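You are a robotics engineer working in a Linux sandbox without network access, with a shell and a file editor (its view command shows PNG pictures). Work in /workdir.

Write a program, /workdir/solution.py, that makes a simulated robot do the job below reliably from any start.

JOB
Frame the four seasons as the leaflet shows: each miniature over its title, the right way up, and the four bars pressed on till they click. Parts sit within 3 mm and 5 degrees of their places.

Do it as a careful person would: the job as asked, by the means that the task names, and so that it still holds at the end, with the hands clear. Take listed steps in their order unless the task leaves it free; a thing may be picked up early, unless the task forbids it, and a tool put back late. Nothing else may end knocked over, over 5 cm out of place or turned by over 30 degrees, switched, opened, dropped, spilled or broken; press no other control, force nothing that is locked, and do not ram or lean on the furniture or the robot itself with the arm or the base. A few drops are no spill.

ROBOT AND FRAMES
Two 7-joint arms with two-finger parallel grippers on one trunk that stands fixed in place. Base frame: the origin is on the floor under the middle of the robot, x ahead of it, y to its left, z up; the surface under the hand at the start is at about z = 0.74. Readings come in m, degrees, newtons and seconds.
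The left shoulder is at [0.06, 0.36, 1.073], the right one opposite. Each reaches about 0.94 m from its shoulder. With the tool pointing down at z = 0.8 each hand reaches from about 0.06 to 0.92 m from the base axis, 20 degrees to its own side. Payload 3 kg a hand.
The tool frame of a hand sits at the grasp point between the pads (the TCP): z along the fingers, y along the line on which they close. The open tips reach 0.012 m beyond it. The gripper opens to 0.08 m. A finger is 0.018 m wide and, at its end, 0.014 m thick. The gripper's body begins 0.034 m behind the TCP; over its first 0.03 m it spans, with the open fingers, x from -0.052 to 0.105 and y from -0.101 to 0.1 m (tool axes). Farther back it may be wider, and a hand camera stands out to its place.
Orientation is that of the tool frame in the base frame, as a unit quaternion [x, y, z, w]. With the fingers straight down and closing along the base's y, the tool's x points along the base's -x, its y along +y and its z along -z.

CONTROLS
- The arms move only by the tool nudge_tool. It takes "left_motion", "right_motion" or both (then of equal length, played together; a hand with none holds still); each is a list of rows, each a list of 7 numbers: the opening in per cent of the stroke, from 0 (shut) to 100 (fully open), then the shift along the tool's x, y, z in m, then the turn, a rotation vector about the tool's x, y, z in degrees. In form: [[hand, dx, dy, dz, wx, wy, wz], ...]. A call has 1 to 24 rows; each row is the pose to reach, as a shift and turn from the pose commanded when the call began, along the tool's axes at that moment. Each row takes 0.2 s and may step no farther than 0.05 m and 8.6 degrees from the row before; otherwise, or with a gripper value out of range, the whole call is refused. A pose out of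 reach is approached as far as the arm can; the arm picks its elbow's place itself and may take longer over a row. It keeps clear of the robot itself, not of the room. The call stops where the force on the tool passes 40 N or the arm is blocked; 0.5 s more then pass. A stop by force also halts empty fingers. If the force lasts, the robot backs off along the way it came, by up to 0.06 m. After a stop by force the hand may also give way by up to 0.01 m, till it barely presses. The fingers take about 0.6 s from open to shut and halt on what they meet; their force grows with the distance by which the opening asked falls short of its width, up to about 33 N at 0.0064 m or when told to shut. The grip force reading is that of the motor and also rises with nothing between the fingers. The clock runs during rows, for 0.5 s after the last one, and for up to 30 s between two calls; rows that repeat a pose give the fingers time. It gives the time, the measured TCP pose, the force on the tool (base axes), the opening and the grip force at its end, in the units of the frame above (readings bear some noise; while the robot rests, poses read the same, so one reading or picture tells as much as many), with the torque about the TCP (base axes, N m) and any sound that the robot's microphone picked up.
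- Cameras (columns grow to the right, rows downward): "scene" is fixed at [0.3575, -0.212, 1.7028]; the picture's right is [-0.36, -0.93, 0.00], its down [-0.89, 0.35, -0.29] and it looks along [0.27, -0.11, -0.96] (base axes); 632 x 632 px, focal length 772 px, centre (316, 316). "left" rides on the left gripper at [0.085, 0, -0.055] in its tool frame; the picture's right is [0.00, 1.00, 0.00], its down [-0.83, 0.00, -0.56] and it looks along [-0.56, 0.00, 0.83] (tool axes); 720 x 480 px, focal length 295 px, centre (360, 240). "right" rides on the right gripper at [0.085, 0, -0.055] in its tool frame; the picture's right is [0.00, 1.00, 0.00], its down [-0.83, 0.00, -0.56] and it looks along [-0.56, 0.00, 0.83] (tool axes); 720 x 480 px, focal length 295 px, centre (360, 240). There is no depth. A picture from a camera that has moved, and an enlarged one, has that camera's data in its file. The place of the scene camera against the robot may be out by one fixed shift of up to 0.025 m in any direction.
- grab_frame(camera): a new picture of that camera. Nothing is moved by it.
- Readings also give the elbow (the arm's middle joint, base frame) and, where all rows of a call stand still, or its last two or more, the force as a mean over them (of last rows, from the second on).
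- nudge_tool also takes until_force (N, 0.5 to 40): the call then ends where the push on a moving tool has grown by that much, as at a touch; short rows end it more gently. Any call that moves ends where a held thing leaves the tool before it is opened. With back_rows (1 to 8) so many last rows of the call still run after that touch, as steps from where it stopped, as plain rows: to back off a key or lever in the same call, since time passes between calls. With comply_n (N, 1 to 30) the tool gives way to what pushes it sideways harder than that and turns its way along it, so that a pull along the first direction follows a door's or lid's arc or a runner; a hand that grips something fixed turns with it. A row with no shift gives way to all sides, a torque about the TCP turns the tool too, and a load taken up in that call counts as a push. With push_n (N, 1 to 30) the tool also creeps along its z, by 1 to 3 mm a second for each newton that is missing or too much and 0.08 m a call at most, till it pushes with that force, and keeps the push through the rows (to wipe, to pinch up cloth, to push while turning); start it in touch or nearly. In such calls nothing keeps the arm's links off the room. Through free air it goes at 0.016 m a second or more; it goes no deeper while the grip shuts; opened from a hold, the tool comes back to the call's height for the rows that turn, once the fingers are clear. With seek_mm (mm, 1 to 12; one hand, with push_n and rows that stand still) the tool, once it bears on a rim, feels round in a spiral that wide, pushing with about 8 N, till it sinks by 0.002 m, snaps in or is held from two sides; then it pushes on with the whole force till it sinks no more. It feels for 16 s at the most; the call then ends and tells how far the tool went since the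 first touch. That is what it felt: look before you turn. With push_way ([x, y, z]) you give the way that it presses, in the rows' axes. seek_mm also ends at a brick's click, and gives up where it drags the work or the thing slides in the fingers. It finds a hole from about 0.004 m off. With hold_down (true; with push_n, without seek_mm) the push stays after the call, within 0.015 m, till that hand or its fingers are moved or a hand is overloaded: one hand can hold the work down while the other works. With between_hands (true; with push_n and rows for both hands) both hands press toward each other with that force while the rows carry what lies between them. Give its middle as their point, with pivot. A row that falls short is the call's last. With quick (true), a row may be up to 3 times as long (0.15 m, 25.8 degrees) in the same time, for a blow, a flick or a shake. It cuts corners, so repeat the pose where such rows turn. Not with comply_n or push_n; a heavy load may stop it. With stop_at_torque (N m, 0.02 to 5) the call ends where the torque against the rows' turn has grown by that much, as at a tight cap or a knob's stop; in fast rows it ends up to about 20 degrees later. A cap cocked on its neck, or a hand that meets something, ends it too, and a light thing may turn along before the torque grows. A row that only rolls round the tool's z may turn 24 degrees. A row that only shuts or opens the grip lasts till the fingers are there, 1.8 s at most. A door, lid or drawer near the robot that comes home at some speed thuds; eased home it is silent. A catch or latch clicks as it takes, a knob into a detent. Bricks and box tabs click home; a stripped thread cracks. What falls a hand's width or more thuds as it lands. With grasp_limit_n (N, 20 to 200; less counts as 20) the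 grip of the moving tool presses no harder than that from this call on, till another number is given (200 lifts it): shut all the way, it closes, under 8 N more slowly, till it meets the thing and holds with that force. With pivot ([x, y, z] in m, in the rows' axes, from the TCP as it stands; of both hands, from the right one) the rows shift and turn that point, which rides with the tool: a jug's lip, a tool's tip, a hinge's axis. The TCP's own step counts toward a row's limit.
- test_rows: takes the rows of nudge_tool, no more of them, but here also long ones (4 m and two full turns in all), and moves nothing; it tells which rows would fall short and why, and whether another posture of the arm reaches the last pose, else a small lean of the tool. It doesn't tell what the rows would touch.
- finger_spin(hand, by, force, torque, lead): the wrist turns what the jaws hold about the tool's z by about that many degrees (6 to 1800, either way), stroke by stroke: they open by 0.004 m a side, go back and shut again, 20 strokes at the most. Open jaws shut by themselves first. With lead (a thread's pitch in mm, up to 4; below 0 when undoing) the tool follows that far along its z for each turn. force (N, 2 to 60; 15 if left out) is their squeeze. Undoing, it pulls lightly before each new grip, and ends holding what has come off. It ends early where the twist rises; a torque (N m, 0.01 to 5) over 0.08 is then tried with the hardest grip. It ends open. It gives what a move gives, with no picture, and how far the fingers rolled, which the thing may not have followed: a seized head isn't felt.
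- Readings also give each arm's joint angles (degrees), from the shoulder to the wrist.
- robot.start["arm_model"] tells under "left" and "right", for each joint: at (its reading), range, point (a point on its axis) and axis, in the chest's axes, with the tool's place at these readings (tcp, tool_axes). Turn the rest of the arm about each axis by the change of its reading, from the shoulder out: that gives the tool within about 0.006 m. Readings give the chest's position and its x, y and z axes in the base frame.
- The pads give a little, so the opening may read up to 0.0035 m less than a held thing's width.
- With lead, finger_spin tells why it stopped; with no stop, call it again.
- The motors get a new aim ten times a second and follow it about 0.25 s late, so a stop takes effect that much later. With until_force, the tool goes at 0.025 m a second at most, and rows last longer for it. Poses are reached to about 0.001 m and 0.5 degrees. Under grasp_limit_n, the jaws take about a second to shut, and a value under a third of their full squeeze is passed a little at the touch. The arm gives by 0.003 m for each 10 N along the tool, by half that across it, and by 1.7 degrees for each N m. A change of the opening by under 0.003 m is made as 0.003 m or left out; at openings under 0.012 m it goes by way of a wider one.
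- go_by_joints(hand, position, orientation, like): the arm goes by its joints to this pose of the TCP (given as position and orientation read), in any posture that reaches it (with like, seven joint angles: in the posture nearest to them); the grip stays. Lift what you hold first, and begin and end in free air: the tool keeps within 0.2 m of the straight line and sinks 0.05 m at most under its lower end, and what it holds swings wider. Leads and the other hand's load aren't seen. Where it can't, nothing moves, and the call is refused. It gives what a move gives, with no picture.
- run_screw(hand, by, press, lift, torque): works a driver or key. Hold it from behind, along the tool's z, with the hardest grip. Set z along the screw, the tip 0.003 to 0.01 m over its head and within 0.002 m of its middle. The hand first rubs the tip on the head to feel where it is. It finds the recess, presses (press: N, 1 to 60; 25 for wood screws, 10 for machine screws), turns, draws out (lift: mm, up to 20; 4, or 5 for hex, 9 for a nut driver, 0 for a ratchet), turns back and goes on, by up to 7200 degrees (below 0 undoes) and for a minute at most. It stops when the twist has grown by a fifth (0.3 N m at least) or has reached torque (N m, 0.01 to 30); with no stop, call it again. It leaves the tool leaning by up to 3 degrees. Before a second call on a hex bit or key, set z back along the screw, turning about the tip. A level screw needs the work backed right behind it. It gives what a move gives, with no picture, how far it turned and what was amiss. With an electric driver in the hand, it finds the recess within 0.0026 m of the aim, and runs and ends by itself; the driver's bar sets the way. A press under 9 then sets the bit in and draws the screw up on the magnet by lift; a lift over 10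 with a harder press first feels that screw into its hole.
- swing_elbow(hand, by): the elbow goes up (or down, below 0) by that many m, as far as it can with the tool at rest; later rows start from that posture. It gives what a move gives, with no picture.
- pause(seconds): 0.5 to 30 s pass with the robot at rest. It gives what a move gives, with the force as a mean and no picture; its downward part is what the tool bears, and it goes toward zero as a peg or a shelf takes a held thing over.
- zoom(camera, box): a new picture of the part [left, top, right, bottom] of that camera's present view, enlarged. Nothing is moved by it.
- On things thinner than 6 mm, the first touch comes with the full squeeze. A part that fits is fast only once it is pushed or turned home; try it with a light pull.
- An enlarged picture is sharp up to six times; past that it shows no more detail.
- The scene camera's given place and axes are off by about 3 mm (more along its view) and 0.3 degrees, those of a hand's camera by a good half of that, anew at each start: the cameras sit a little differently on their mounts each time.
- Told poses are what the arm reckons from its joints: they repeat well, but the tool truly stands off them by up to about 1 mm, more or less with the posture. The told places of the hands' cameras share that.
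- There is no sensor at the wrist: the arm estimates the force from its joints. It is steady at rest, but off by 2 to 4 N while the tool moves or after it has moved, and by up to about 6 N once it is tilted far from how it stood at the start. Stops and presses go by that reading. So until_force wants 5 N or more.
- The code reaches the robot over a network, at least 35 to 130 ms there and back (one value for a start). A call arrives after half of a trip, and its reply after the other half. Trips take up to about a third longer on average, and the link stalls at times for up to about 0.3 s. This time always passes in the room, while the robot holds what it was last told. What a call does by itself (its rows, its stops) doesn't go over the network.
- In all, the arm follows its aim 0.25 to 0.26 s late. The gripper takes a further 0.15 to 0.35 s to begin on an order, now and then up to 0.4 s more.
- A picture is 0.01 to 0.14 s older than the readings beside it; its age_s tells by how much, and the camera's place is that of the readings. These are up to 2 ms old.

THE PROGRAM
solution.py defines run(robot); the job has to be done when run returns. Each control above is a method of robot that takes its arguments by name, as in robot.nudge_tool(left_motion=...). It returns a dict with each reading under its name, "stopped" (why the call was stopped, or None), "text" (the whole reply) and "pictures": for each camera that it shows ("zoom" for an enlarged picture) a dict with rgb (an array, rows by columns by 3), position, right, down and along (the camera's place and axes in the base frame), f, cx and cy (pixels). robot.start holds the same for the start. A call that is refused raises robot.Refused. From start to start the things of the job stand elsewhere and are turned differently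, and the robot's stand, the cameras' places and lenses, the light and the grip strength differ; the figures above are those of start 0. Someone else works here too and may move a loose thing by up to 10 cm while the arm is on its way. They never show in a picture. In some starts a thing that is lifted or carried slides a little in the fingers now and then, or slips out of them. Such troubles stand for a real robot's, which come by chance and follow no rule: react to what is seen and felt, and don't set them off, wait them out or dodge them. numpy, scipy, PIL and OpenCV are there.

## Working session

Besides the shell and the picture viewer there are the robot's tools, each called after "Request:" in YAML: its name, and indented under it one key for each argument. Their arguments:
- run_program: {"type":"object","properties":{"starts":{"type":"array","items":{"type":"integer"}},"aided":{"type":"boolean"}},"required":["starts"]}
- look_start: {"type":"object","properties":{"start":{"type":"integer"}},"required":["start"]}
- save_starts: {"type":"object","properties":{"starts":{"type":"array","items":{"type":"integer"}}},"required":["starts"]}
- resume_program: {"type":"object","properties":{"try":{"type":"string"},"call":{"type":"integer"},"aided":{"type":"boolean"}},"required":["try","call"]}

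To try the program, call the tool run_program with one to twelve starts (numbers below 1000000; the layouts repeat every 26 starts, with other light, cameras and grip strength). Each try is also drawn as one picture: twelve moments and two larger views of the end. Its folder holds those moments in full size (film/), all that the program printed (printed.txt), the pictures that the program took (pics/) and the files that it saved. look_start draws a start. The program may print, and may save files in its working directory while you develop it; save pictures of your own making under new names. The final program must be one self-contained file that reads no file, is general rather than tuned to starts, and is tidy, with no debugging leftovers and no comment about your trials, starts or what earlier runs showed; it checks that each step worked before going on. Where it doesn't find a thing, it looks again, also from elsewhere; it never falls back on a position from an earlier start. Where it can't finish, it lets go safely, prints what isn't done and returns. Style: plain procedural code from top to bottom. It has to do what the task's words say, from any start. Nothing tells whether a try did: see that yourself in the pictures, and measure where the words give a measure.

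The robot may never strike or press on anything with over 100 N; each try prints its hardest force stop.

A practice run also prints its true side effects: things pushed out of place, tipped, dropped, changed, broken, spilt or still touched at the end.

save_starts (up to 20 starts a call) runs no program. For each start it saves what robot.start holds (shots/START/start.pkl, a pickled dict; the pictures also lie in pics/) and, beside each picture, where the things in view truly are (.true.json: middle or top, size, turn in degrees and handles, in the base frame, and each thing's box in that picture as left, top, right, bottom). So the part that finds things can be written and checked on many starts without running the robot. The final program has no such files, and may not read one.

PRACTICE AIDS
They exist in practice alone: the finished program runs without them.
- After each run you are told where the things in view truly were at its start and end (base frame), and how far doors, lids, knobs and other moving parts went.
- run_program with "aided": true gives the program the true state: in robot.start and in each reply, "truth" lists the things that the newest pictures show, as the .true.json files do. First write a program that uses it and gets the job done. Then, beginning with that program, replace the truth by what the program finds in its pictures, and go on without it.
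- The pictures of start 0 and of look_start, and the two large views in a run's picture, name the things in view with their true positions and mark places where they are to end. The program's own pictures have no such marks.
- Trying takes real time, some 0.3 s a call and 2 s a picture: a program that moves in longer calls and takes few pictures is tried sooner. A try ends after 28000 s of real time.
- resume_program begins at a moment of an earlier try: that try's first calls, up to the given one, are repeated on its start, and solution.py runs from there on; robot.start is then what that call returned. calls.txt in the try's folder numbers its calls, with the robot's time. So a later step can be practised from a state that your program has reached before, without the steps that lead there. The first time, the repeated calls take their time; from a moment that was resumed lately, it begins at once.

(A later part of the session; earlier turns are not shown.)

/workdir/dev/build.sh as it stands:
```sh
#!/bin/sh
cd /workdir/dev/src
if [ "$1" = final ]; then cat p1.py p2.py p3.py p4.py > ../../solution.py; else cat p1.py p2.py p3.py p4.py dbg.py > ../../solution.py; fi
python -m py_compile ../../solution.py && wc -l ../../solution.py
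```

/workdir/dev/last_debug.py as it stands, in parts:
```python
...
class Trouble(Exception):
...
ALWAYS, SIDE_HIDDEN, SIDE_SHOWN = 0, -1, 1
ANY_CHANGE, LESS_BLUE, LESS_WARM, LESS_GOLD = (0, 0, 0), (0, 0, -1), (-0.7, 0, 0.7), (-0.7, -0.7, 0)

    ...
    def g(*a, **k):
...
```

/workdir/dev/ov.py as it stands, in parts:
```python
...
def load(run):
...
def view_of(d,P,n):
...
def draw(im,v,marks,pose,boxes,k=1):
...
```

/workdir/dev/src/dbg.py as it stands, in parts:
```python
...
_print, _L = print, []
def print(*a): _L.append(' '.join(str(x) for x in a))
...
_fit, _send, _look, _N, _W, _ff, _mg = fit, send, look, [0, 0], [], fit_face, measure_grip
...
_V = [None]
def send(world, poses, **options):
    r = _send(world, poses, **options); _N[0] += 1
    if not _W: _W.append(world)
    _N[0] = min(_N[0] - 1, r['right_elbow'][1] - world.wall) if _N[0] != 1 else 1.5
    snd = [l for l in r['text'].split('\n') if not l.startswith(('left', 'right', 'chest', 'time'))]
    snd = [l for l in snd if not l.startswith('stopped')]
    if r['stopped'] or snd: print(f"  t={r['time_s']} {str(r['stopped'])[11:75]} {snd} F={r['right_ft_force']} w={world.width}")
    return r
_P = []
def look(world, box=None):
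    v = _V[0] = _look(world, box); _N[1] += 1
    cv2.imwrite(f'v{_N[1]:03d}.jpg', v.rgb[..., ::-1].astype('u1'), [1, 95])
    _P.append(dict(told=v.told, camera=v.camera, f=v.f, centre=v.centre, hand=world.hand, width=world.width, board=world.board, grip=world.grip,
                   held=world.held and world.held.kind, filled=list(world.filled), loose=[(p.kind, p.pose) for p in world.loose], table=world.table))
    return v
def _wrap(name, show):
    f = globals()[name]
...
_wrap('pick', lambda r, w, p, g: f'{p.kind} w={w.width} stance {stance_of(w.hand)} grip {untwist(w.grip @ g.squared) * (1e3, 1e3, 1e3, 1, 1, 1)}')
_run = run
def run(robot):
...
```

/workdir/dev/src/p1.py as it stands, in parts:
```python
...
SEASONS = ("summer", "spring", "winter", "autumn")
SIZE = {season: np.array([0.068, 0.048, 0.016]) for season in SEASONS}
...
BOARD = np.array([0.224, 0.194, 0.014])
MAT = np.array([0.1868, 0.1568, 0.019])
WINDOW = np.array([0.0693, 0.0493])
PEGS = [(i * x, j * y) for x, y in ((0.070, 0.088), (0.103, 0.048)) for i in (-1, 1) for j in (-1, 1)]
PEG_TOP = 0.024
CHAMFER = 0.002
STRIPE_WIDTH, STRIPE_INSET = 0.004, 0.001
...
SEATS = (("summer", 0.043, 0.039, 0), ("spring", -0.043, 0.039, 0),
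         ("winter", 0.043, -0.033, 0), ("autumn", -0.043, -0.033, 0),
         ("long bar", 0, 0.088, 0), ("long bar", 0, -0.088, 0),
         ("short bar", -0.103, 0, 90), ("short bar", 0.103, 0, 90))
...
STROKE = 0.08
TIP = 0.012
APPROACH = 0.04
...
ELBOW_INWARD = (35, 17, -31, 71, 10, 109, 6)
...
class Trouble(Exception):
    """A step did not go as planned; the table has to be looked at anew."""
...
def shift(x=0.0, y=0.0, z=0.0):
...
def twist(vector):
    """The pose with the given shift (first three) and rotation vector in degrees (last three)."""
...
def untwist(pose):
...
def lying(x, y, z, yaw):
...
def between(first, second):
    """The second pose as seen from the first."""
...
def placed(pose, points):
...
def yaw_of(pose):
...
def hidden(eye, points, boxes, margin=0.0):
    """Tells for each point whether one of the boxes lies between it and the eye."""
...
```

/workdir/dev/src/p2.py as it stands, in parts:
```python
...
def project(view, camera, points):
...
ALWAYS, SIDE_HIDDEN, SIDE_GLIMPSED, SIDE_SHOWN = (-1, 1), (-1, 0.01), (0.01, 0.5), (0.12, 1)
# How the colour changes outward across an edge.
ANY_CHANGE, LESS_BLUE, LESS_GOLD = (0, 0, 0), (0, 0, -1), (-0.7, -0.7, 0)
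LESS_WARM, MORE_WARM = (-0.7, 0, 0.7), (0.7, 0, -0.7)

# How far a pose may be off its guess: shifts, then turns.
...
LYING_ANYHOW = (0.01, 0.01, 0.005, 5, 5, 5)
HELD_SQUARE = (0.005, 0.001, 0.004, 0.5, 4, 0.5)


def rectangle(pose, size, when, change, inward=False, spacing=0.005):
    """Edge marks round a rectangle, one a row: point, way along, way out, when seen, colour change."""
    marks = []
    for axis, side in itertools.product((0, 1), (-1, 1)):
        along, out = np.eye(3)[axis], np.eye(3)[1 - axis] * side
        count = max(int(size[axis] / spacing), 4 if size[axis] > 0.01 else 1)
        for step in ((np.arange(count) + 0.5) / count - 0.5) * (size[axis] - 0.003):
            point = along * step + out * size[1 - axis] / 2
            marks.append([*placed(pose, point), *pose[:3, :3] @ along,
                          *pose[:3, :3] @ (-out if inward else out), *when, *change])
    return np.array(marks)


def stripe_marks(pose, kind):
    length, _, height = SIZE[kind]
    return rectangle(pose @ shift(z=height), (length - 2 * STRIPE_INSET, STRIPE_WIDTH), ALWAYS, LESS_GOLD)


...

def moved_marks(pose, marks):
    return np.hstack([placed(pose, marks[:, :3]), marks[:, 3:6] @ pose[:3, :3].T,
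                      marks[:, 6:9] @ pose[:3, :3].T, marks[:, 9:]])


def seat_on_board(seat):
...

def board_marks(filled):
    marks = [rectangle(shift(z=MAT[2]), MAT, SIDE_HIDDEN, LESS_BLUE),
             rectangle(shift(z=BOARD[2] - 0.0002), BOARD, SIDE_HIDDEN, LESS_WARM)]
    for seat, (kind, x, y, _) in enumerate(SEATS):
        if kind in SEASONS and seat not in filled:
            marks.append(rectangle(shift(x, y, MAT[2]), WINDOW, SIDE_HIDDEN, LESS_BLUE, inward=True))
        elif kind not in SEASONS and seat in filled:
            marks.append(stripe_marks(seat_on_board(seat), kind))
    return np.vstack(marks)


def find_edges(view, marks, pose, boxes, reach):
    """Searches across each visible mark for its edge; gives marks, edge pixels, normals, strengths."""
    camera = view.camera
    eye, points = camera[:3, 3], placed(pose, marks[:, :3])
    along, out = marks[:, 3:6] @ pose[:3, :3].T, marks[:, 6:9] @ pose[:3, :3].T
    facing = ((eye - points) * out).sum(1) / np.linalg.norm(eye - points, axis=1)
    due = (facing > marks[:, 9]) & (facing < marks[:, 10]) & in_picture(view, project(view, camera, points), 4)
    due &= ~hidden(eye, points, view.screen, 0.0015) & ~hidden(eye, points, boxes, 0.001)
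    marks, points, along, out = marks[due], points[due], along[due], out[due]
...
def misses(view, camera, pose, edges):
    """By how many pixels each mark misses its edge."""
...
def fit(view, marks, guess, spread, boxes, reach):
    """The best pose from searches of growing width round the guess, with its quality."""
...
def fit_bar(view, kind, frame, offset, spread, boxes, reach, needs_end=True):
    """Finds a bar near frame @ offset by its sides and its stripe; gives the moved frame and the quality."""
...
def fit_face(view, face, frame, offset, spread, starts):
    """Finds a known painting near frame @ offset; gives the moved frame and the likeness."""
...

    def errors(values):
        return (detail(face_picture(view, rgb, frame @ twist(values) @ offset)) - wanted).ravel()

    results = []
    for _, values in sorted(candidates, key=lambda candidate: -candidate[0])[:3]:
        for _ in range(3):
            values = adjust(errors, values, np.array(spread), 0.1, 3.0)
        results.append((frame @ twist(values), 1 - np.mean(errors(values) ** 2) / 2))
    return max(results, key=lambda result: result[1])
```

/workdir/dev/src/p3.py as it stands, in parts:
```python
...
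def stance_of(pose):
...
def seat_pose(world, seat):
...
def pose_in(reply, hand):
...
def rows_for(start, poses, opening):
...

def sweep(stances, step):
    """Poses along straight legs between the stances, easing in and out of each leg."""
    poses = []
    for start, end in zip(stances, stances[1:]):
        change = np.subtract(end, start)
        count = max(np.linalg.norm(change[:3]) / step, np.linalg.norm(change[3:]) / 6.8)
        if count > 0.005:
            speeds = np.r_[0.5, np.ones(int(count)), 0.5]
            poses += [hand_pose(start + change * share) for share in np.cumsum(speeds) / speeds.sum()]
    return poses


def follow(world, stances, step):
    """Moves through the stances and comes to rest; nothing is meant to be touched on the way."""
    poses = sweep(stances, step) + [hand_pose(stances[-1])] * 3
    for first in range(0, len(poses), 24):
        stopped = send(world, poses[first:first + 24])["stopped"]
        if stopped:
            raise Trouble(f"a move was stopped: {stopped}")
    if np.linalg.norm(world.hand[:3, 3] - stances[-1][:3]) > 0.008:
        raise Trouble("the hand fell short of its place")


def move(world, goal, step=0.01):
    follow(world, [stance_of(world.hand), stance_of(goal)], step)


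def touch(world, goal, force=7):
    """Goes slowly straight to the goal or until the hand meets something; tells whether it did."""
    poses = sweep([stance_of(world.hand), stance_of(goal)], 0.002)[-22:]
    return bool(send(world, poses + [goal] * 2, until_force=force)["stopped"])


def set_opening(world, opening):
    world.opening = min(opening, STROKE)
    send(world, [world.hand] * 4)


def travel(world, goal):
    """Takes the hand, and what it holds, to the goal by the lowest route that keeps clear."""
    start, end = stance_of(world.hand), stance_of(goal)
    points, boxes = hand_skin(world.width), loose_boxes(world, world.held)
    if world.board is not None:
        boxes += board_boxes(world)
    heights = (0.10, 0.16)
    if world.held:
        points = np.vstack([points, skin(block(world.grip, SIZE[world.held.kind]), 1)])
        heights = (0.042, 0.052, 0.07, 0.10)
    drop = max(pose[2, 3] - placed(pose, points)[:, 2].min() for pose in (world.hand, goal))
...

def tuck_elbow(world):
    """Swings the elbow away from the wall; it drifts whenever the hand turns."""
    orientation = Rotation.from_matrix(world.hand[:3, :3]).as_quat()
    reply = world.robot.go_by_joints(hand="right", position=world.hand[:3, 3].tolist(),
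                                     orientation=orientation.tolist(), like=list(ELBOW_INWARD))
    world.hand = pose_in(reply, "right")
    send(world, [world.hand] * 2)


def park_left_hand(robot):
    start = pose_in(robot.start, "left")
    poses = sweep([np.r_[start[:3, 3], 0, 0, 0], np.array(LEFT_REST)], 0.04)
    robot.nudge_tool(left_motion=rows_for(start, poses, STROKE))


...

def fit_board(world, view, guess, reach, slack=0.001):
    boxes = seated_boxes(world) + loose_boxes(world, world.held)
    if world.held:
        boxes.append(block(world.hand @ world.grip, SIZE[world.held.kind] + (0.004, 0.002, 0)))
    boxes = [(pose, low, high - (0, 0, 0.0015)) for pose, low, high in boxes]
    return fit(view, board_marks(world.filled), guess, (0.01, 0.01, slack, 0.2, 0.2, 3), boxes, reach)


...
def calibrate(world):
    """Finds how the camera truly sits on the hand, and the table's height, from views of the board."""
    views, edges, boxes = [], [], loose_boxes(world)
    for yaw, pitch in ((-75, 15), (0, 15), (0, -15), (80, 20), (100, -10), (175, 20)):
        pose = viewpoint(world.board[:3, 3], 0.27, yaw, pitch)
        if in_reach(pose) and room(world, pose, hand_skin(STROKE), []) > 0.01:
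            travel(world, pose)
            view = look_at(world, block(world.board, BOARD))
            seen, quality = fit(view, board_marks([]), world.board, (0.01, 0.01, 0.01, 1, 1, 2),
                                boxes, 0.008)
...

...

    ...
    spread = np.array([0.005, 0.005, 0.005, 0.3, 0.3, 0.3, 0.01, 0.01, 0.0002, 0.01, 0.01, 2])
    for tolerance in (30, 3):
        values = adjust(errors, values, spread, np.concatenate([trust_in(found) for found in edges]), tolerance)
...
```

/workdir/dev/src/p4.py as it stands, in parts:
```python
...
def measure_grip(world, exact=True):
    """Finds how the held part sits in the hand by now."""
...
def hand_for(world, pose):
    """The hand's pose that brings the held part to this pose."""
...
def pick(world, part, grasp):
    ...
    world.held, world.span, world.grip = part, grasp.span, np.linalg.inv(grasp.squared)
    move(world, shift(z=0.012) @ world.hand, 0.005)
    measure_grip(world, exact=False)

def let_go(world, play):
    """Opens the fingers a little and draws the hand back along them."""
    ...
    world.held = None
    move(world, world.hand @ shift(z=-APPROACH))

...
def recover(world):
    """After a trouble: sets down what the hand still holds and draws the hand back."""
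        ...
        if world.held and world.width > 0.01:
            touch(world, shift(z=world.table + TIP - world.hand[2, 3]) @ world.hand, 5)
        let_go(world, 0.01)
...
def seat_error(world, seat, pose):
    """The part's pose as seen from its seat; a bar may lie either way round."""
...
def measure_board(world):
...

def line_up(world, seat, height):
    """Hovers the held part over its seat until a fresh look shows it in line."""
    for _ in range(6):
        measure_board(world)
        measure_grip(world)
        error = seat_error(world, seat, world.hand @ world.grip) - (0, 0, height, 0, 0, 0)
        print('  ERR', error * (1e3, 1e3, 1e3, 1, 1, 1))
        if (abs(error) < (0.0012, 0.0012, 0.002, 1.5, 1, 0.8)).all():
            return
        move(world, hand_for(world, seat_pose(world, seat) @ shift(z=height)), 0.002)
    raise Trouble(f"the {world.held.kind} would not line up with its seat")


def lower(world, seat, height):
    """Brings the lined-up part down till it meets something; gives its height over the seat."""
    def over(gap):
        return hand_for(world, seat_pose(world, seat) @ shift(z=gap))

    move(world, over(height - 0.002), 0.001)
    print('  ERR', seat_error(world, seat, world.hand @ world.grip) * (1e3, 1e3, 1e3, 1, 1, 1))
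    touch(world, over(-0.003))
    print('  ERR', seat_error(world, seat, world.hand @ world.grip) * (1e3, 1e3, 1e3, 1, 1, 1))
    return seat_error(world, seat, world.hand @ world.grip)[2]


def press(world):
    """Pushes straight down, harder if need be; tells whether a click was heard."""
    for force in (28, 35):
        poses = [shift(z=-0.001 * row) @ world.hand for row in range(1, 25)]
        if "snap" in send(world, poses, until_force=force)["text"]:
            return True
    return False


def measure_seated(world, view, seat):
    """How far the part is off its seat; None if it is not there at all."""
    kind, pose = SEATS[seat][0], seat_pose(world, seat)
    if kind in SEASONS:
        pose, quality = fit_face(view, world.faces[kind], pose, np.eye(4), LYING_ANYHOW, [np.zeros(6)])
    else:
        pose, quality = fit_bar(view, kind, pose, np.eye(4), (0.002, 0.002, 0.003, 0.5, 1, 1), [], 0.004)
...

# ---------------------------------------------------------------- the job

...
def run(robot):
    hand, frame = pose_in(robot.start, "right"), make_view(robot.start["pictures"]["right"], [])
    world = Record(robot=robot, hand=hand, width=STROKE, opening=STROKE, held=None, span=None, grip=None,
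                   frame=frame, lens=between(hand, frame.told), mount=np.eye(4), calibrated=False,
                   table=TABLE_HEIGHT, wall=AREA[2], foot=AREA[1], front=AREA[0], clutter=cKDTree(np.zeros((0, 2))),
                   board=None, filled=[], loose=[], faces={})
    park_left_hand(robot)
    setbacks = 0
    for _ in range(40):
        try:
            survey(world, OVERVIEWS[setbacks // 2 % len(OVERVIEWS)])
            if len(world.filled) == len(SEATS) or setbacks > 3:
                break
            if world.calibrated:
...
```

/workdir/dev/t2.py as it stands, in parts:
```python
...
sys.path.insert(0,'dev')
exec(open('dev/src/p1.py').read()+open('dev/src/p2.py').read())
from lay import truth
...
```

View /workdir/dev/a.png

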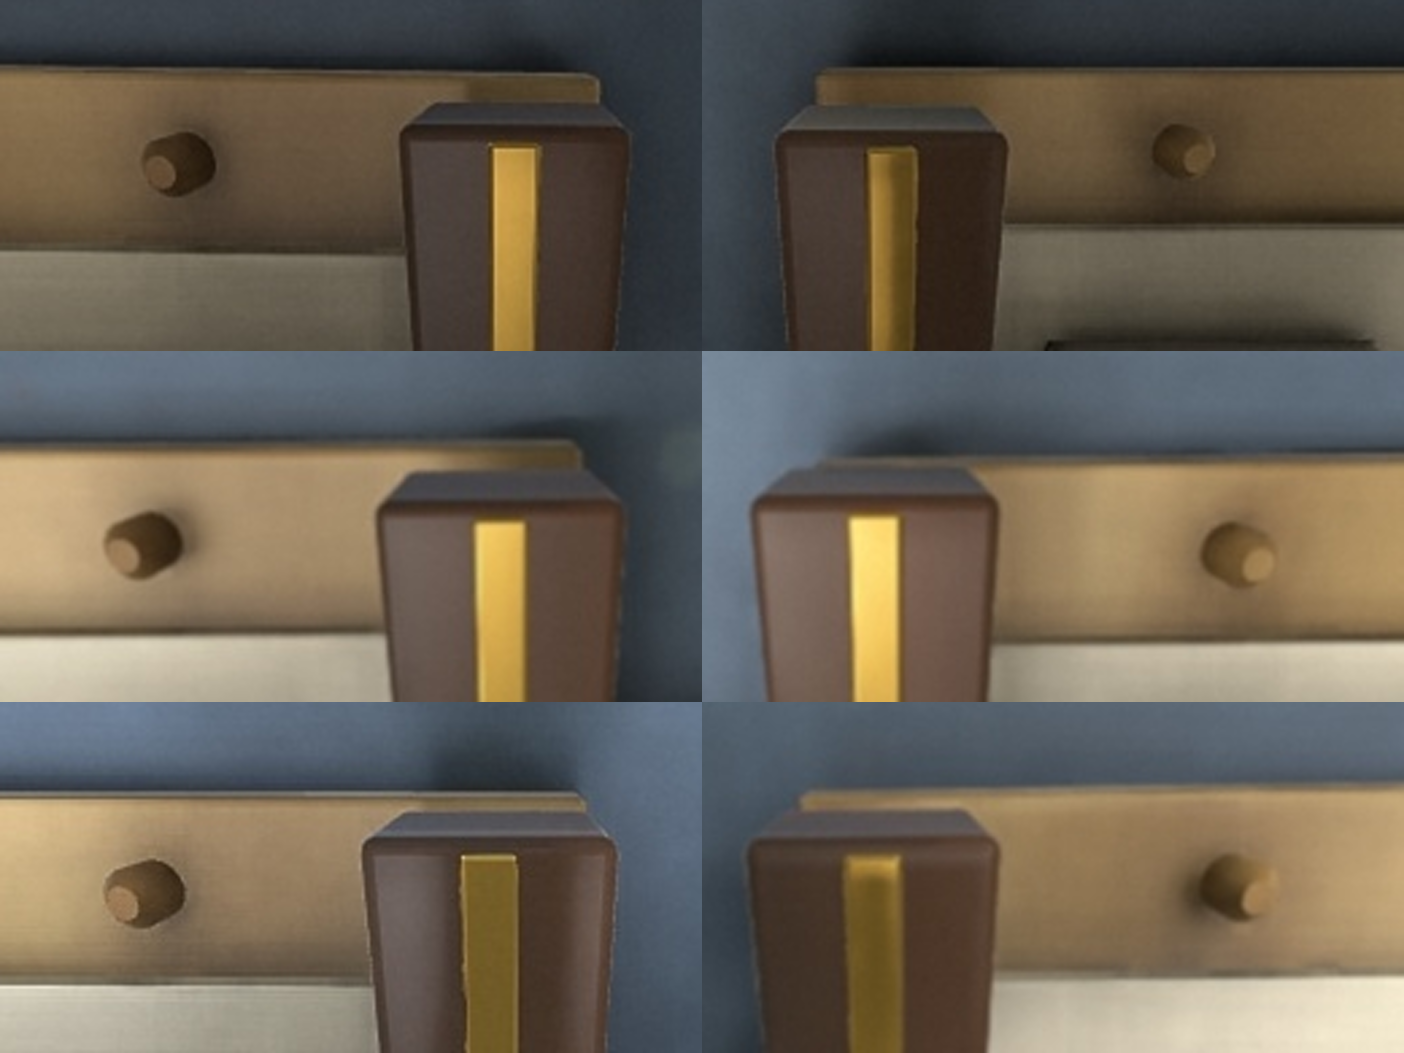

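```bash
cd /workdir; python - <<'EOF'
p='dev/src/p2.py'; s=open(p).read()
old=s[s.index("def board_marks("):s.index("def find_edges(")]
new='''def board_marks(filled):
    """The edges of the board, and those of the parts that lie in its seats at the given poses."""
    marks = [rectangle(shift(z=MAT[2]), MAT, ALWAYS, LESS_BLUE),
             rectangle(shift(z=BOARD[2] - 0.0002), BOARD, SIDE_HIDDEN, LESS_WARM),
             rectangle(shift(z=BOARD[2] - 0.0002), BOARD - 0.0007, SIDE_GLIMPSED, LESS_GOLD)]
    for seat, (kind, x, y, _) in enumerate(SEATS):
        if seat in filled:
            marks.append(top_marks(filled[seat], kind))
        elif kind in SEASONS:
            marks.append(rectangle(shift(x, y, MAT[2]), WINDOW, SIDE_HIDDEN, LESS_BLUE, inward=True))
    return np.vstack(marks)


'''
s=s.replace(old,new)
old=s[s.index("def stripe_marks("):s.index("def moved_marks(")]
new='''def top_marks(pose, kind, spacing=0.005):
    """The rim of a miniature's painting, or the sides of a bar's stripe."""
    length, width, height = SIZE[kind]
    if kind in SEASONS:
        return rectangle(pose @ shift(z=height), (length - 0.0002, width - 0.0002), ALWAYS, ANY_CHANGE, spacing)
    return rectangle(pose @ shift(z=height), (length, STRIPE_WIDTH), ALWAYS, LESS_GOLD, spacing)[:-2]


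def part_marks(kind):
    size = SIZE[kind]
    if kind in SEASONS:
        sides = rectangle(shift(z=CHAMFER), size, SIDE_SHOWN, ANY_CHANGE)
        return np.vstack([top_marks(shift(), kind, 0.003), sides])
    sides = rectangle(shift(z=size[2]), size - 0.0003, SIDE_HIDDEN, ANY_CHANGE)
    return np.vstack([top_marks(shift(), kind), sides[sides[:, 3] != 0]])


'''
s=s.replace(old,new)
s=s.replace("def rectangle(pose, size, when, change, inward=False, spacing=0.005):","def rectangle(pose, size, when, change, spacing=0.005, inward=False):")
s=s.replace("LESS_WARM, MORE_WARM = (-0.7, 0, 0.7), (0.7, 0, -0.7)\n","")
s=s.replace("ANY_CHANGE, LESS_BLUE, LESS_GOLD = (0, 0, 0), (0, 0, -1), (-0.7, -0.7, 0)","ANY_CHANGE, LESS_BLUE, LESS_WARM, LESS_GOLD = (0, 0, 0), (0, 0, -1), (-0.7, 0, 0.7), (-0.7, -0.7, 0)")
open(p,'w').write(s)
EOF
cat > dev/t8.py <<'EOF'
exec(open('/workdir/dev/ov.py').read().split("if __name__")[0])
K=np.array((1e3,1e3,1e3,1,1,1)); ims=[]
for run,ns in [('015_start0',(51,53,63,65)),('015_start12',(45,57)),('012_start10',(45,)),('012_start12',(61,))]:
    d,P,F=load(run)
    off={}
    for f in F:
        if f[1]=='measure_seated' and len(off)<4:
            B=[g for g in F if g[0]==f[0] and g[1]=='fit_board'][0][3]
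            e=between(B,f[3]); off[len(off)]=lying(*e[:2,3],BOARD[2],yaw_of(e))
    print(run,[ (untwist(between(seat_on_board(k),o))*K)[[0,1,5]] for k,o in off.items()])
    for n in ns:
        v,p=view_of(d,P,n); f=[g for g in F if g[0]==n and g[1]=='fit_board'][0]
        res=[]
        for mode in (0,1):
            filled={k:(off[k] if mode and k<4 else seat_on_board(k)) for k in p['filled']}
            pose,q=fit(v,board_marks(filled),f[4],(0.01,0.01,.002,.2,.2,3),f[6],.004); res.append(pose)
            bar=between(pose,p['hand']@p['grip'])
            print('  ',n,mode,round(q,2),untwist(between(f[3],pose))*K,'bar at',bar[:3,3]*1e3,round(yaw_of(bar),2))
        im=v.rgb[...,::-1].astype('u1').copy(); draw(im,v,board_marks(filled),pose,f[6])
        pegs=placed(pose,[(x,y,PEG_TOP) for x,y in PEGS]); c=pegs[np.linalg.norm(pegs-v.camera[:3,3],axis=1).argsort()]
        c=[q for q in c if not hidden(v.camera[:3,3],q[None],f[6]).any()][0]
        px=project(v,v.camera,c); x0,y0=(px-20).astype(int)
        crop=cv2.resize(v.rgb[y0:y0+40,x0:x0+40,::-1]*1.5,None,fx=5,fy=5,interpolation=cv2.INTER_CUBIC).clip(0,255).astype('u1')
        for a in np.arange(0,6.28,.5):
            q=(project(v,v.camera,c+.0016*np.array([np.cos(a),np.sin(a),0]))-(x0,y0))*5
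            cv2.circle(crop,(int(q[0]),int(q[1])),1,(0,255,0),-1)
        if px[0]>360: im[:200,:200]=crop
        else: im[:200,-200:]=crop
        ims.append(im)
cv2.imwrite('/workdir/dev/a.png',cv2.resize(np.vstack([np.hstack(ims[k:k+2]) for k in range(0,8,2)]),None,fx=.8,fy=.8,interpolation=cv2.INTER_AREA))
EOF
python dev/t8.py
```

```text
015_start0 [array([0.44, 0.3 , 0.3 ]), array([-0.86,  0.05,  0.05]), array([1.17, 0.19, 0.21]), array([-1.65,  0.27, -0.02])]
   51 0 0.88 [ 1.99 -1.45  1.32 -0.14  0.02  0.12] bar at [ -2.67 -87.15  45.2 ] -0.41
   51 1 0.79 [ 1.5  -1.19  0.88  0.   -0.03 -0.08] bar at [ -1.83 -87.31  45.85] -0.21
   53 0 0.9 [ 1.82 -1.18  0.8  -0.02 -0.04  0.03] bar at [ -1.74 -87.82  28.71] 0.25
   53 1 0.79 [ 1.83 -1.33  0.79 -0.01  0.   -0.03] bar at [ -1.67 -87.66  28.73] 0.32
   63 0 0.75 [ 2.12  3.3   1.44 -0.09  0.04 -0.02] bar at [-2.29 86.4  45.15] -0.29
   63 1 0.71 [ 1.14  1.87  0.49 -0.23  0.08 -0.01] bar at [-1.32 87.72 46.32] -0.31
   65 0 0.72 [ 1.15  2.2   0.26 -0.01  0.14 -0.07] bar at [-1.13 86.29 28.5 ] 0.22
   65 1 0.58 [ 1.18  1.9   0.38  0.15 -0.02  0.02] bar at [-0.96 86.66 28.15] 0.14
015_start12 [array([ 0.27, -0.56, -0.01]), array([-1.16, -0.02,  0.06]), array([-0.16, -0.05,  0.08]), array([ 0.16, -0.47,  0.13])]
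   45 0 0.8 [ 0.62 -0.53  0.39 -0.04 -0.08 -0.13] bar at [ -0.65 -88.22  29.15] -0.0
   45 1 0.89 [ 0.6  -0.35  0.24 -0.03 -0.05 -0.17] bar at [ -0.59 -88.4   29.32] 0.04
   57 0 0.85 [-1.09 -1.72 -0.45  0.14 -0.07 -0.24] bar at [ 1.11 89.18 29.3 ] 0.05
   57 1 0.87 [-1.15 -1.25 -0.55  0.1   0.05 -0.21] bar at [ 1.17 88.69 29.46] 0.02
012_start10 [array([ 0.32, -0.57,  0.34]), array([ 0.71,  0.34, -0.02]), array([-0.13,  0.01,  0.12]), array([-0.35,  0.3 ,  0.07])]
   45 0 0.83 [ 0.6  -0.16  0.12 -0.03 -0.05 -0.25] bar at [ -0.3  -87.66  28.91] 0.03
   45 1 0.81 [ 0.66 -0.29  0.32 -0.01 -0.12 -0.21] bar at [ -0.38 -87.52  28.74] -0.01
012_start12 [array([-0.23, -0.89, -0.  ]), array([-0.38, -0.22,  0.04]), array([-0.08,  0.12, -0.03]), array([-0.31, -0.16, -0.26])]
   61 0 0.78 [-0.65 -0.3   0.05  0.04 -0.08 -0.05] bar at [  0.55 -88.43  29.53] -0.03
   61 1 0.82 [-0.69 -0.32  0.2  -0.02 -0.03 -0.02] bar at [  0.52 -88.45  29.29] -0.06
```

View /workdir/dev/a.png

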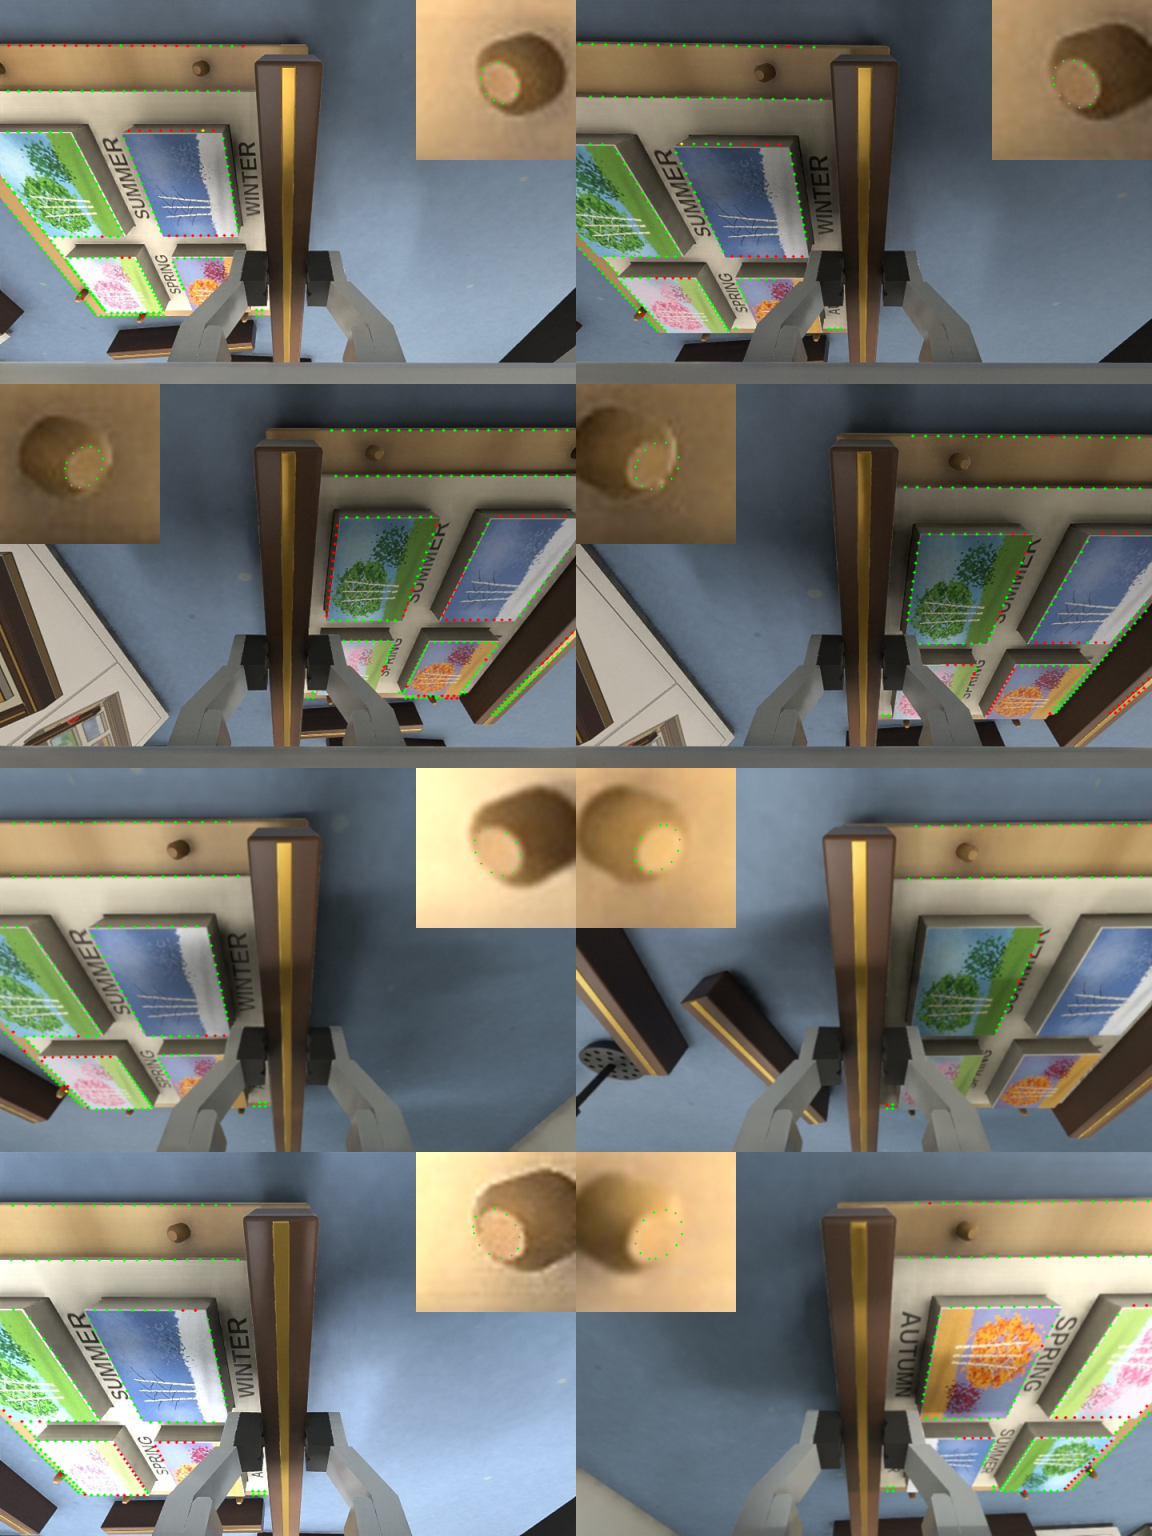

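```bash
cd /workdir; cat > dev/t9.py <<'EOF'
exec(open('/workdir/dev/ov.py').read().split("if __name__")[0])
K=np.array((1e3,1e3,1e3,1,1,1)); ims=[]
def mm(change,inset): return rectangle(shift(z=.016),(.068-inset,.048-inset),ALWAYS,change,.003)
for run in ['015_start0','015_start12','012_start10']:
    d,P,F=load(run); k=0
    for f in F:
        if f[1]=='measure_seated' and k<4:
            v,p=view_of(d,P,f[0]); g=[g for g in F if g[0]==f[0] and g[1]=='fit_board'][0]; B=g[3]
            out=[]
            for m in (mm(ANY_CHANGE,.0002),mm((-.58,-.58,-.58),.0002)):
                pose,q=fit(v,m,B@seat_on_board(k),(.0006,.0006,1e-5,.01,.01,.6),[],.001)
                e=find_edges(v,m,pose,[],.0007); r=-misses(v,v.camera,pose,e)*np.linalg.norm(v.camera[:3,3]-pose[:3,3])/v.f*1e3
                out.append(f"{(untwist(between(B@seat_on_board(k),pose))*K)[[0,1,5]]} q={q:.2f} med={np.median(r):.2f} sd={r.std():.2f}")
            # overview after all four
            n=[g for g in F if g[1]=='fit_board' and len(P[g[0]-1]['filled'])==4 and g[2][2,3]>1.1][0]
            v,p=view_of(d,P,n[0]); B=n[3]
            pose,q=fit(v,m,B@seat_on_board(k),(.0006,.0006,1e-5,.01,.01,.6),[],.001)
            out.append(f"ov {(untwist(between(B@seat_on_board(k),pose))*K)[[0,1,5]]} q={q:.2f}")
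            print(run[-2:],k,*out,sep=' | '); k+=1
EOF
python dev/t9.py
```

```text
t0 | 0 | [0.63 0.24 0.23] q=0.93 med=-0.17 sd=0.21 | [ 0.62 -0.71  0.12] q=0.52 med=-0.02 sd=0.56 | ov [ 0.73 -0.43 -0.15] q=0.76
t0 | 1 | [-0.33  0.06 -0.03] q=0.87 med=0.10 sd=0.25 | [-0.25 -0.13  0.37] q=0.64 med=-0.09 sd=0.48 | ov [-0.32 -0.02 -0.1 ] q=0.93
t0 | 2 | [-0.28  0.13  0.39] q=0.84 med=-0.23 sd=0.23 | [ 0.21  0.31 -0.03] q=0.57 med=0.07 sd=0.60 | ov [0.43 0.8  0.01] q=0.69
t0 | 3 | [-0.24  0.29  0.14] q=0.85 med=0.03 sd=0.28 | [-0.15  0.09  0.11] q=0.36 med=-1.00 sd=0.62 | ov [-0.45  0.87  0.2 ] q=0.69
12 | 0 | [ 0.2   0.12 -0.14] q=0.78 med=-0.23 sd=0.22 | [ 0.12 -0.9  -0.01] q=0.37 med=-0.89 sd=0.54 | ov [ 0.21 -0.36 -0.01] q=0.55
12 | 1 | [-0.45  0.15 -0.01] q=0.94 med=0.14 sd=0.17 | [-0.5   0.07 -0.24] q=0.68 med=0.09 sd=0.50 | ov [-0.33  0.02 -0.08] q=0.97
12 | 2 | [ 0.21 -0.21  0.14] q=0.65 med=-0.29 sd=0.28 | [-0.58  0.14  0.22] q=0.58 med=0.14 sd=0.54 | ov [-0.19  0.36  0.05] q=0.53
12 | 3 | [ 0.46 -0.44 -0.04] q=0.83 med=-0.11 sd=0.28 | [-0.66 -0.42 -0.08] q=0.50 med=0.02 sd=0.57 | ov [-0.14  0.2   0.15] q=0.38
10 | 0 | [0.49 0.36 0.24] q=0.83 med=0.08 sd=0.33 | [0.48 0.45 0.19] q=0.48 med=-0.05 sd=0.54 | ov [ 0.66 -0.2  -0.09] q=0.70
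10 | 1 | [ 0.58  0.41 -0.2 ] q=0.80 med=0.02 sd=0.28 | [0.61 0.03 0.34] q=0.52 med=-0.12 sd=0.49 | ov [ 0.42  0.18 -0.11] q=0.87
10 | 2 | [ 0.39 -0.09 -0.03] q=0.80 med=-0.15 sd=0.24 | [ 0.41  0.25 -0.19] q=0.52 med=0.03 sd=0.58 | ov [ 0.5   0.11 -0.12] q=0.57
10 | 3 | [0.54 0.27 0.01] q=0.89 med=-0.05 sd=0.25 | [ 0.57  0.47 -0.07] q=0.32 med=-0.95 sd=0.64 | ov [-0.1   0.21 -0.08] q=0.50
```

```bash
cd /workdir; python - <<'EOF'
p='dev/src/p3.py'; s=open(p).read()
old=s[s.index("def send("):s.index("def sweep(")]
new='''def send(world, poses, **options):
    """Moves the right hand through the poses; notes where it is and where it is aimed."""
    reply = world.robot.nudge_tool(right_motion=rows_for(world.aim, poses, world.opening), **options)
    world.hand, world.width = pose_in(reply, "right"), reply["right_gripper_width"]
    if not reply["stopped"]:
        world.aim = poses[-1]
    elif "until_force" in options:
        way = (poses[-1] - world.aim)[:3, 3]
        got = way * ((world.hand - world.aim)[:3, 3] @ way) / (way @ way + 1e-12)
        world.aim = shift(*(world.aim - poses[-1])[:3, 3] + got) @ poses[-1]
    else:
        world.aim = world.hand
    return reply


'''
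s=s.replace(old,new)
s=s.replace('''    if np.linalg.norm(world.hand[:3, 3] - stances[-1][:3]) > 0.008:
        raise''','''    if np.linalg.norm(world.hand[:3, 3] - stances[-1][:3]) > 0.008:
        world.aim = world.hand
        raise''')
s=s.replace("follow(world, [stance_of(world.hand), stance_of(goal)], step)","follow(world, [stance_of(world.aim), stance_of(goal)], step)")
s=s.replace("poses = sweep([stance_of(world.hand), stance_of(goal)], 0.002)[-22:]","poses = sweep([stance_of(world.aim), stance_of(goal)], 0.002)[-22:]")
s=s.replace("    send(world, [world.hand] * 4)","    send(world, [world.aim] * 4)")
s=s.replace("start, end = stance_of(world.hand), stance_of(goal)","start, end = stance_of(world.aim), stance_of(goal)")
old=s[s.index("def tuck_elbow("):s.index("def park_left_hand(")]
new='''def tuck_elbow(world):
    """Swings the elbow away from the wall; it drifts whenever the hand turns."""
    orientation = Rotation.from_matrix(world.aim[:3, :3]).as_quat()
    world.robot.go_by_joints(hand="right", position=world.aim[:3, 3].tolist(),
                             orientation=orientation.tolist(), like=list(ELBOW_INWARD))
    send(world, [world.aim] * 2)


'''
s=s.replace(old,new)
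s=s.replace("def fit_board(world, view, guess, reach, slack=0.001):","def fit_board(world, view, guess, reach):").replace("(0.01, 0.01, slack, 0.2, 0.2, 3)","(0.01, 0.01, 0.002, 0.2, 0.2, 3)")
old=s[s.index("    def errors(values):\n        mount, board = twist(values[:6])"):s.index("    for tolerance in (30, 3):")]
new='''    def errors(values):
        mount, board, *wobbles = map(twist, values.reshape(-1, 6))
        return np.concatenate([misses(view, view.told @ mount @ wobble, world.board @ board, found)
                               for view, wobble, found in zip(views, wobbles, edges)])

    spread = np.ravel([(0.003, 0.003, 0.005, 0.2, 0.2, 0.2), (0.01, 0.01, 0.001, 0.01, 0.01, 2)]
                      + [(0.0003, 0.0003, 0.0003, 0.04, 0.04, 0.04)] * len(views))
    values = np.zeros(len(spread))
'''
s=s.replace(old,new)
s=s.replace("board_marks([])","board_marks({})")
open(p,'w').write(s)

p='dev/src/p2.py'; s=open(p).read()
s=s.replace("HELD_SQUARE = (0.005, 0.001, 0.004, 0.5, 4, 0.5)","HELD_SQUARE = (0.005, 0.002, 0.004, 0.5, 4, 0.5)\nIN_SEAT = (0.0006, 0.0006, 0.00001, 0.01, 0.01, 0.5)")
open(p,'w').write(s)

p='dev/src/p4.py'; s=open(p).read()
s=s.replace("move(world, shift(z=0.012) @ world.hand, 0.005)","move(world, shift(z=0.012) @ world.aim, 0.005)")
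s=s.replace("move(world, world.hand @ shift(z=-APPROACH))","move(world, world.aim @ shift(z=-APPROACH))")
s=s.replace("touch(world, shift(z=world.table + TIP - world.hand[2, 3]) @ world.hand, 5)","touch(world, shift(z=world.table + TIP - world.aim[2, 3]) @ world.aim, 5)")
old=s[s.index("def line_up("):s.index("# ---------------------------------------------------------------- the job")]
new='''def line_up(world, seat, height):
    """Hovers the held part over its seat until a fresh look shows it in line."""
    for _ in range(5):
        measure_board(world)
        measure_grip(world)
        error = seat_error(world, seat, world.hand @ world.grip) - (0, 0, height, 0, 0, 0)
        print('  ERR', error * (1e3, 1e3, 1e3, 1, 1, 1))
        if (abs(error) < (0.002, 0.002, 0.003, 1.5, 1.5, 1)).all():
            return
        move(world, hand_for(world, seat_pose(world, seat) @ shift(z=height)), 0.003)
    raise Trouble(f"the {world.held.kind} would not line up with its seat")


def lower(world, seat, height):
    """Brings the lined-up part down till it meets something; gives its height over the seat."""
    def over(gap):
        return hand_for(world, seat_pose(world, seat) @ shift(z=gap))

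    move(world, over(height - 0.002), 0.001)
    touch(world, over(-0.005), 7 if world.held.kind in SEASONS else 10)
    print('  LOW', seat_error(world, seat, world.hand @ world.grip) * (1e3, 1e3, 1e3, 1, 1, 1))
    return seat_error(world, seat, world.hand @ world.grip)[2]


def check_seated(world, seat):
    """Checks from close by that the part lies in its seat; gives its pose on the board."""
    kind, view = SEATS[seat][0], measure_board(world)
    home = seat_pose(world, seat)
    if kind in SEASONS:
        pose, quality = fit_face(view, world.faces[kind], home, np.eye(4), LYING_ANYHOW, [np.zeros(6)])
    else:
        pose, quality = fit_bar(view, kind, home, np.eye(4), LYING_ANYHOW, [], 0.004)
    print('SEATED', seat_error(world, seat, pose) * (1e3, 1e3, 1e3, 1, 1, 1))
    if quality < 0.6 or (abs(seat_error(world, seat, pose)) > (0.003, 0.003, 0.004, 4, 3, 3)).any():
        raise Trouble(f"the {kind} does not lie right in its seat")
    if kind in SEASONS:
        home = fit(view, top_marks(shift(), kind, 0.003), home, IN_SEAT, [], 0.001)[0]
    return between(world.board, home)


def press_home(world, seat, hand):
    """Presses a bar that sits on its pegs with the shut fingertips, until it clicks."""
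    kind = SEATS[seat][0]
    top = seat_pose(world, seat) @ shift(z=SIZE[kind][2])
    hand = shift(*top[:3, 3] - hand[:3, 3]) @ hand @ shift(z=-TIP)
    set_opening(world, 0)
    move(world, shift(z=0.008) @ hand)
    for force in (28, 35):
        poses = [shift(z=-0.001 * row) @ world.aim for row in range(1, 25)]
        clicked = "snap" in send(world, poses, until_force=force)["text"]
        print('  PRESS', clicked, (world.hand - hand)[:3, 3] * 1e3)
        if clicked:
            break
    move(world, shift(z=APPROACH) @ hand)
    if not clicked:
        raise Trouble(f"the {kind} did not click")


def insert(world, seat):
    part = world.held
    height = {"long bar": 0.015, "short bar": 0.029}.get(part.kind, 0.010)
    travel(world, hand_for(world, seat_pose(world, seat) @ shift(z=0.032)))
    for _ in range(4):
        line_up(world, seat, height)
        if lower(world, seat, height) < (0.0025 if part.kind in SEASONS else 0.004):
            break
        move(world, hand_for(world, seat_pose(world, seat) @ shift(z=height)), 0.003)
    else:
        raise Trouble(f"the {part.kind} would not go into its seat")
    part.pose = seat_pose(world, seat)
    let_go(world, 0.005)
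    on_board = check_seated(world, seat)
    if part.kind not in SEASONS:
        press_home(world, seat, world.aim)
    world.loose = [other for other in world.loose if other is not part]
    world.filled[seat] = on_board


'''
s=s.replace(old,new)
s=s.replace("hand=hand, width=STROKE","hand=hand, aim=hand, width=STROKE").replace("filled=[]","filled={}")
s=s.replace('''    park_left_hand(robot)
    setbacks = 0
''','''    park_left_hand(robot)
    work(world)


def work(world):
    setbacks = 0
''')
open(p,'w').write(s)

p='dev/src/dbg.py'; s=open(p).read()
old=s[s.index("_run = run"):]
new='''_C, _S = [0], {}
class _Count:
    def __init__(self, robot): self._r = robot
    def __getattr__(self, name):
        a = getattr(self._r, name)
        if name in ('start', 'Refused'): return a
        def f(**k):
            r = a(**k); _C[0] += 1; return r
        return f
def _keep(name):
    f = globals()[name]
    def g(world, *a):
        import pickle
        _S[_C[0]] = name, a, pickle.dumps({k: v for k, v in vars(world).items() if k not in ('robot', 'frame')})
        print(f'@{_C[0]} {name}')
        return f(world, *a)
    globals()[name] = g
_keep('survey'); _keep('insert')
_run = run
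def _resume(robot, folder, call, extra):
    import pickle
    name, a, state = pickle.load(open(f'/workdir/runs/{folder}/S.pkl', 'rb'))[call]
    world = Record(robot=robot, frame=Record(rgb=np.zeros((480, 720, 3)), **pickle.load(open(f'/workdir/runs/{folder}/S.pkl', 'rb'))['frame']), **pickle.loads(state))
    _C[0] = call; _W.append(world)
    if extra: return extra(world, *a)
    if name == 'insert':
        try: insert(world, *a)
        except Trouble as e: print(f'Looking again: {e}'); recover(world)
    work(world)
_RESUME = None
def run(robot):
    import pickle, traceback
    try: _resume(_Count(robot), *_RESUME) if _RESUME else _run(_Count(robot))
    except Exception: print(traceback.format_exc()[-500:]); _print(traceback.format_exc()[-500:])
    _S['frame'] = dict(f=_W[0].frame.f, centre=_W[0].frame.centre); pickle.dump(_S, open('S.pkl', 'wb'))
    pickle.dump((_P, _N[2:]), open('P.pkl', 'wb')); pickle.dump(_W[0].faces, open('faces.pkl', 'wb'))
    open('log.txt', 'w').write('\\n'.join(_L)); _print(*[l for l in _L if l.startswith(('Look', 'Not', 'The', '!'))][-8:], sep='\\n')
    _print('END filled', list(_W[0].filled), 'elbow', round(_N[0], 3), 'cpu', round(_t.process_time()))
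'''
s=s.replace(old,new).replace("filled=list(world.filled)","filled=dict(world.filled)")
open(p,'w').write(s)
EOF
dev/build.sh
```

```text
1348 ../../solution.py
```

Request:
run_program:
  starts: [12,0]

```text
start 12: the program ran to its end; ended at 367 s after 187 calls; force stops 0; side effects: none; picture: runs/017_start12/film.png
truly, at the start (base frame, m): frame backboard middle [0.59, -0.176, 0.752], turned -5.0 degrees; autumn miniature middle [0.464, -0.393, 0.748], turned 149.0 degrees; winter miniature middle [0.583, -0.377, 0.748], turned -64.0 degrees; spring miniature middle [0.681, -0.382, 0.748], turned -65.0 degrees; summer miniature middle [0.771, -0.388, 0.748], turned 82.0 degrees; long frame bar middle [0.763, -0.164, 0.752], turned -89.0 degrees; short frame bar middle [0.562, -0.019, 0.752], turned -77.0 degrees; long frame bar middle [0.803, -0.21, 0.752], turned -90.0 degrees; short frame bar middle [0.65, 0.048, 0.752], turned 81.0 degrees; rinsing grid middle [0.565, 0.112, 0.767], turned 90.0 degrees; yellow rinsing cup middle [0.565, 0.195, 0.762], turned 90.0 degrees; rinsing grid middle [0.653, 0.112, 0.767], turned 90.0 degrees; blue rinsing cup middle [0.653, 0.195, 0.762], turned 90.0 degrees; rinsing grid middle [0.741, 0.112, 0.767], turned 90.0 degrees; red rinsing cup middle [0.741, 0.195, 0.762], turned 90.0 degrees; brush washer base middle [0.625, 0.35, 0.758], turned -90.0 degrees
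truly, at the end (base frame, m): frame backboard middle [0.59, -0.176, 0.752], turned -5.0 degrees; autumn miniature middle [0.544, -0.205, 0.762], turned -5.0 degrees; winter miniature middle [0.629, -0.213, 0.762], turned -5.0 degrees; spring miniature middle [0.551, -0.134, 0.762], turned -5.0 degrees; summer miniature middle [0.636, -0.142, 0.762], turned -5.0 degrees; long frame bar middle [0.582, -0.264, 0.767], turned 175.0 degrees; short frame bar middle [0.562, -0.019, 0.752], turned -77.0 degrees; long frame bar middle [0.803, -0.21, 0.752], turned -90.0 degrees; short frame bar middle [0.65, 0.048, 0.752], turned 81.0 degrees; yellow rinsing cup middle [0.565, 0.195, 0.762], turned 90.0 degrees; brush washer base middle [0.625, 0.35, 0.758], turned -90.0 degrees; red ringed brush middle [0.62, 0.483, 0.761], turned -90.0 degrees; yellow ringed brush middle [0.62, 0.514, 0.761], turned -90.0 degrees; blue rinsing cup middle [0.653, 0.195, 0.762], turned 90.0 degrees; rinsing grid middle [0.565, 0.112, 0.767], turned 90.0 degrees
Looking again: the long bar does not lie right in its seat.
Looking again: the long bar is no longer where it was.
Looking again: the long bar is no longer where it was.
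Looking again: the long bar is no longer where it was.
END filled [0, 1, 2, 3] elbow 0.172 cpu 58

start 0: the program ran to its end; ended at 666 s after 346 calls; force stops 0; side effects: none; picture: runs/017_start0/film.png
truly, at the start (base frame, m): frame backboard middle [0.601, -0.242, 0.752], turned -93.0 degrees; autumn miniature middle [0.44, -0.436, 0.748], turned 82.0 degrees; winter miniature middle [0.607, -0.427, 0.748], turned -68.0 degrees; spring miniature middle [0.698, -0.424, 0.748], turned -92.0 degrees; summer miniature middle [0.743, -0.513, 0.748], turned 24.0 degrees; long frame bar middle [0.761, -0.265, 0.752], turned -89.0 degrees; short frame bar middle [0.635, -0.079, 0.752], turned 95.0 degrees; long frame bar middle [0.8, -0.236, 0.752], turned -92.0 degrees; short frame bar middle [0.572, 0.001, 0.752], turned -99.0 degrees; rinsing grid middle [0.565, 0.062, 0.767], turned 90.0 degrees; rinsing grid middle [0.653, 0.062, 0.767], turned 90.0 degrees; yellow rinsing cup middle [0.565, 0.145, 0.762], turned 90.0 degrees; blue rinsing cup middle [0.653, 0.145, 0.762], turned 90.0 degrees; rinsing grid middle [0.741, 0.062, 0.767], turned 90.0 degrees; red rinsing cup middle [0.741, 0.145, 0.762], turned 90.0 degrees; black thumb nut middle [0.77, 0.215, 0.748], turned 90.0 degrees
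truly, at the end (base frame, m): frame backboard middle [0.602, -0.241, 0.752], turned -93.0 degrees; autumn miniature middle [0.571, -0.196, 0.762], turned -93.0 degrees; winter miniature middle [0.567, -0.282, 0.762], turned -93.0 degrees; spring miniature middle [0.643, -0.2, 0.762], turned -93.0 degrees; summer miniature middle [0.638, -0.286, 0.762], turned -93.0 degrees; long frame bar middle [0.514, -0.237, 0.766], turned -93.0 degrees; short frame bar middle [0.635, -0.079, 0.752], turned 95.0 degrees; long frame bar middle [0.689, -0.245, 0.767], turned -93.0 degrees; short frame bar middle [0.572, 0.001, 0.752], turned -99.0 degrees; red ringed brush middle [0.62, 0.433, 0.761], turned -90.0 degrees; yellow ringed brush middle [0.62, 0.464, 0.761], turned -90.0 degrees; brush washer base middle [0.625, 0.3, 0.758], turned -90.0 degrees; yellow rinsing cup middle [0.565, 0.145, 0.762], turned 90.0 degrees; brush rest middle [0.62, 0.51, 0.751], turned -90.0 degrees
Looking again: the summer is no longer where it was.
Looking again: the autumn would not go into its seat.
Looking again: the long bar does not lie right in its seat.
Looking again: there is no way to take hold of the long bar.
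Looking again: the long bar is no longer where it was.
Looking again: the long bar is no longer where it was.
END filled [0, 1, 2, 3, 5] elbow 0.214 cpu 96
```

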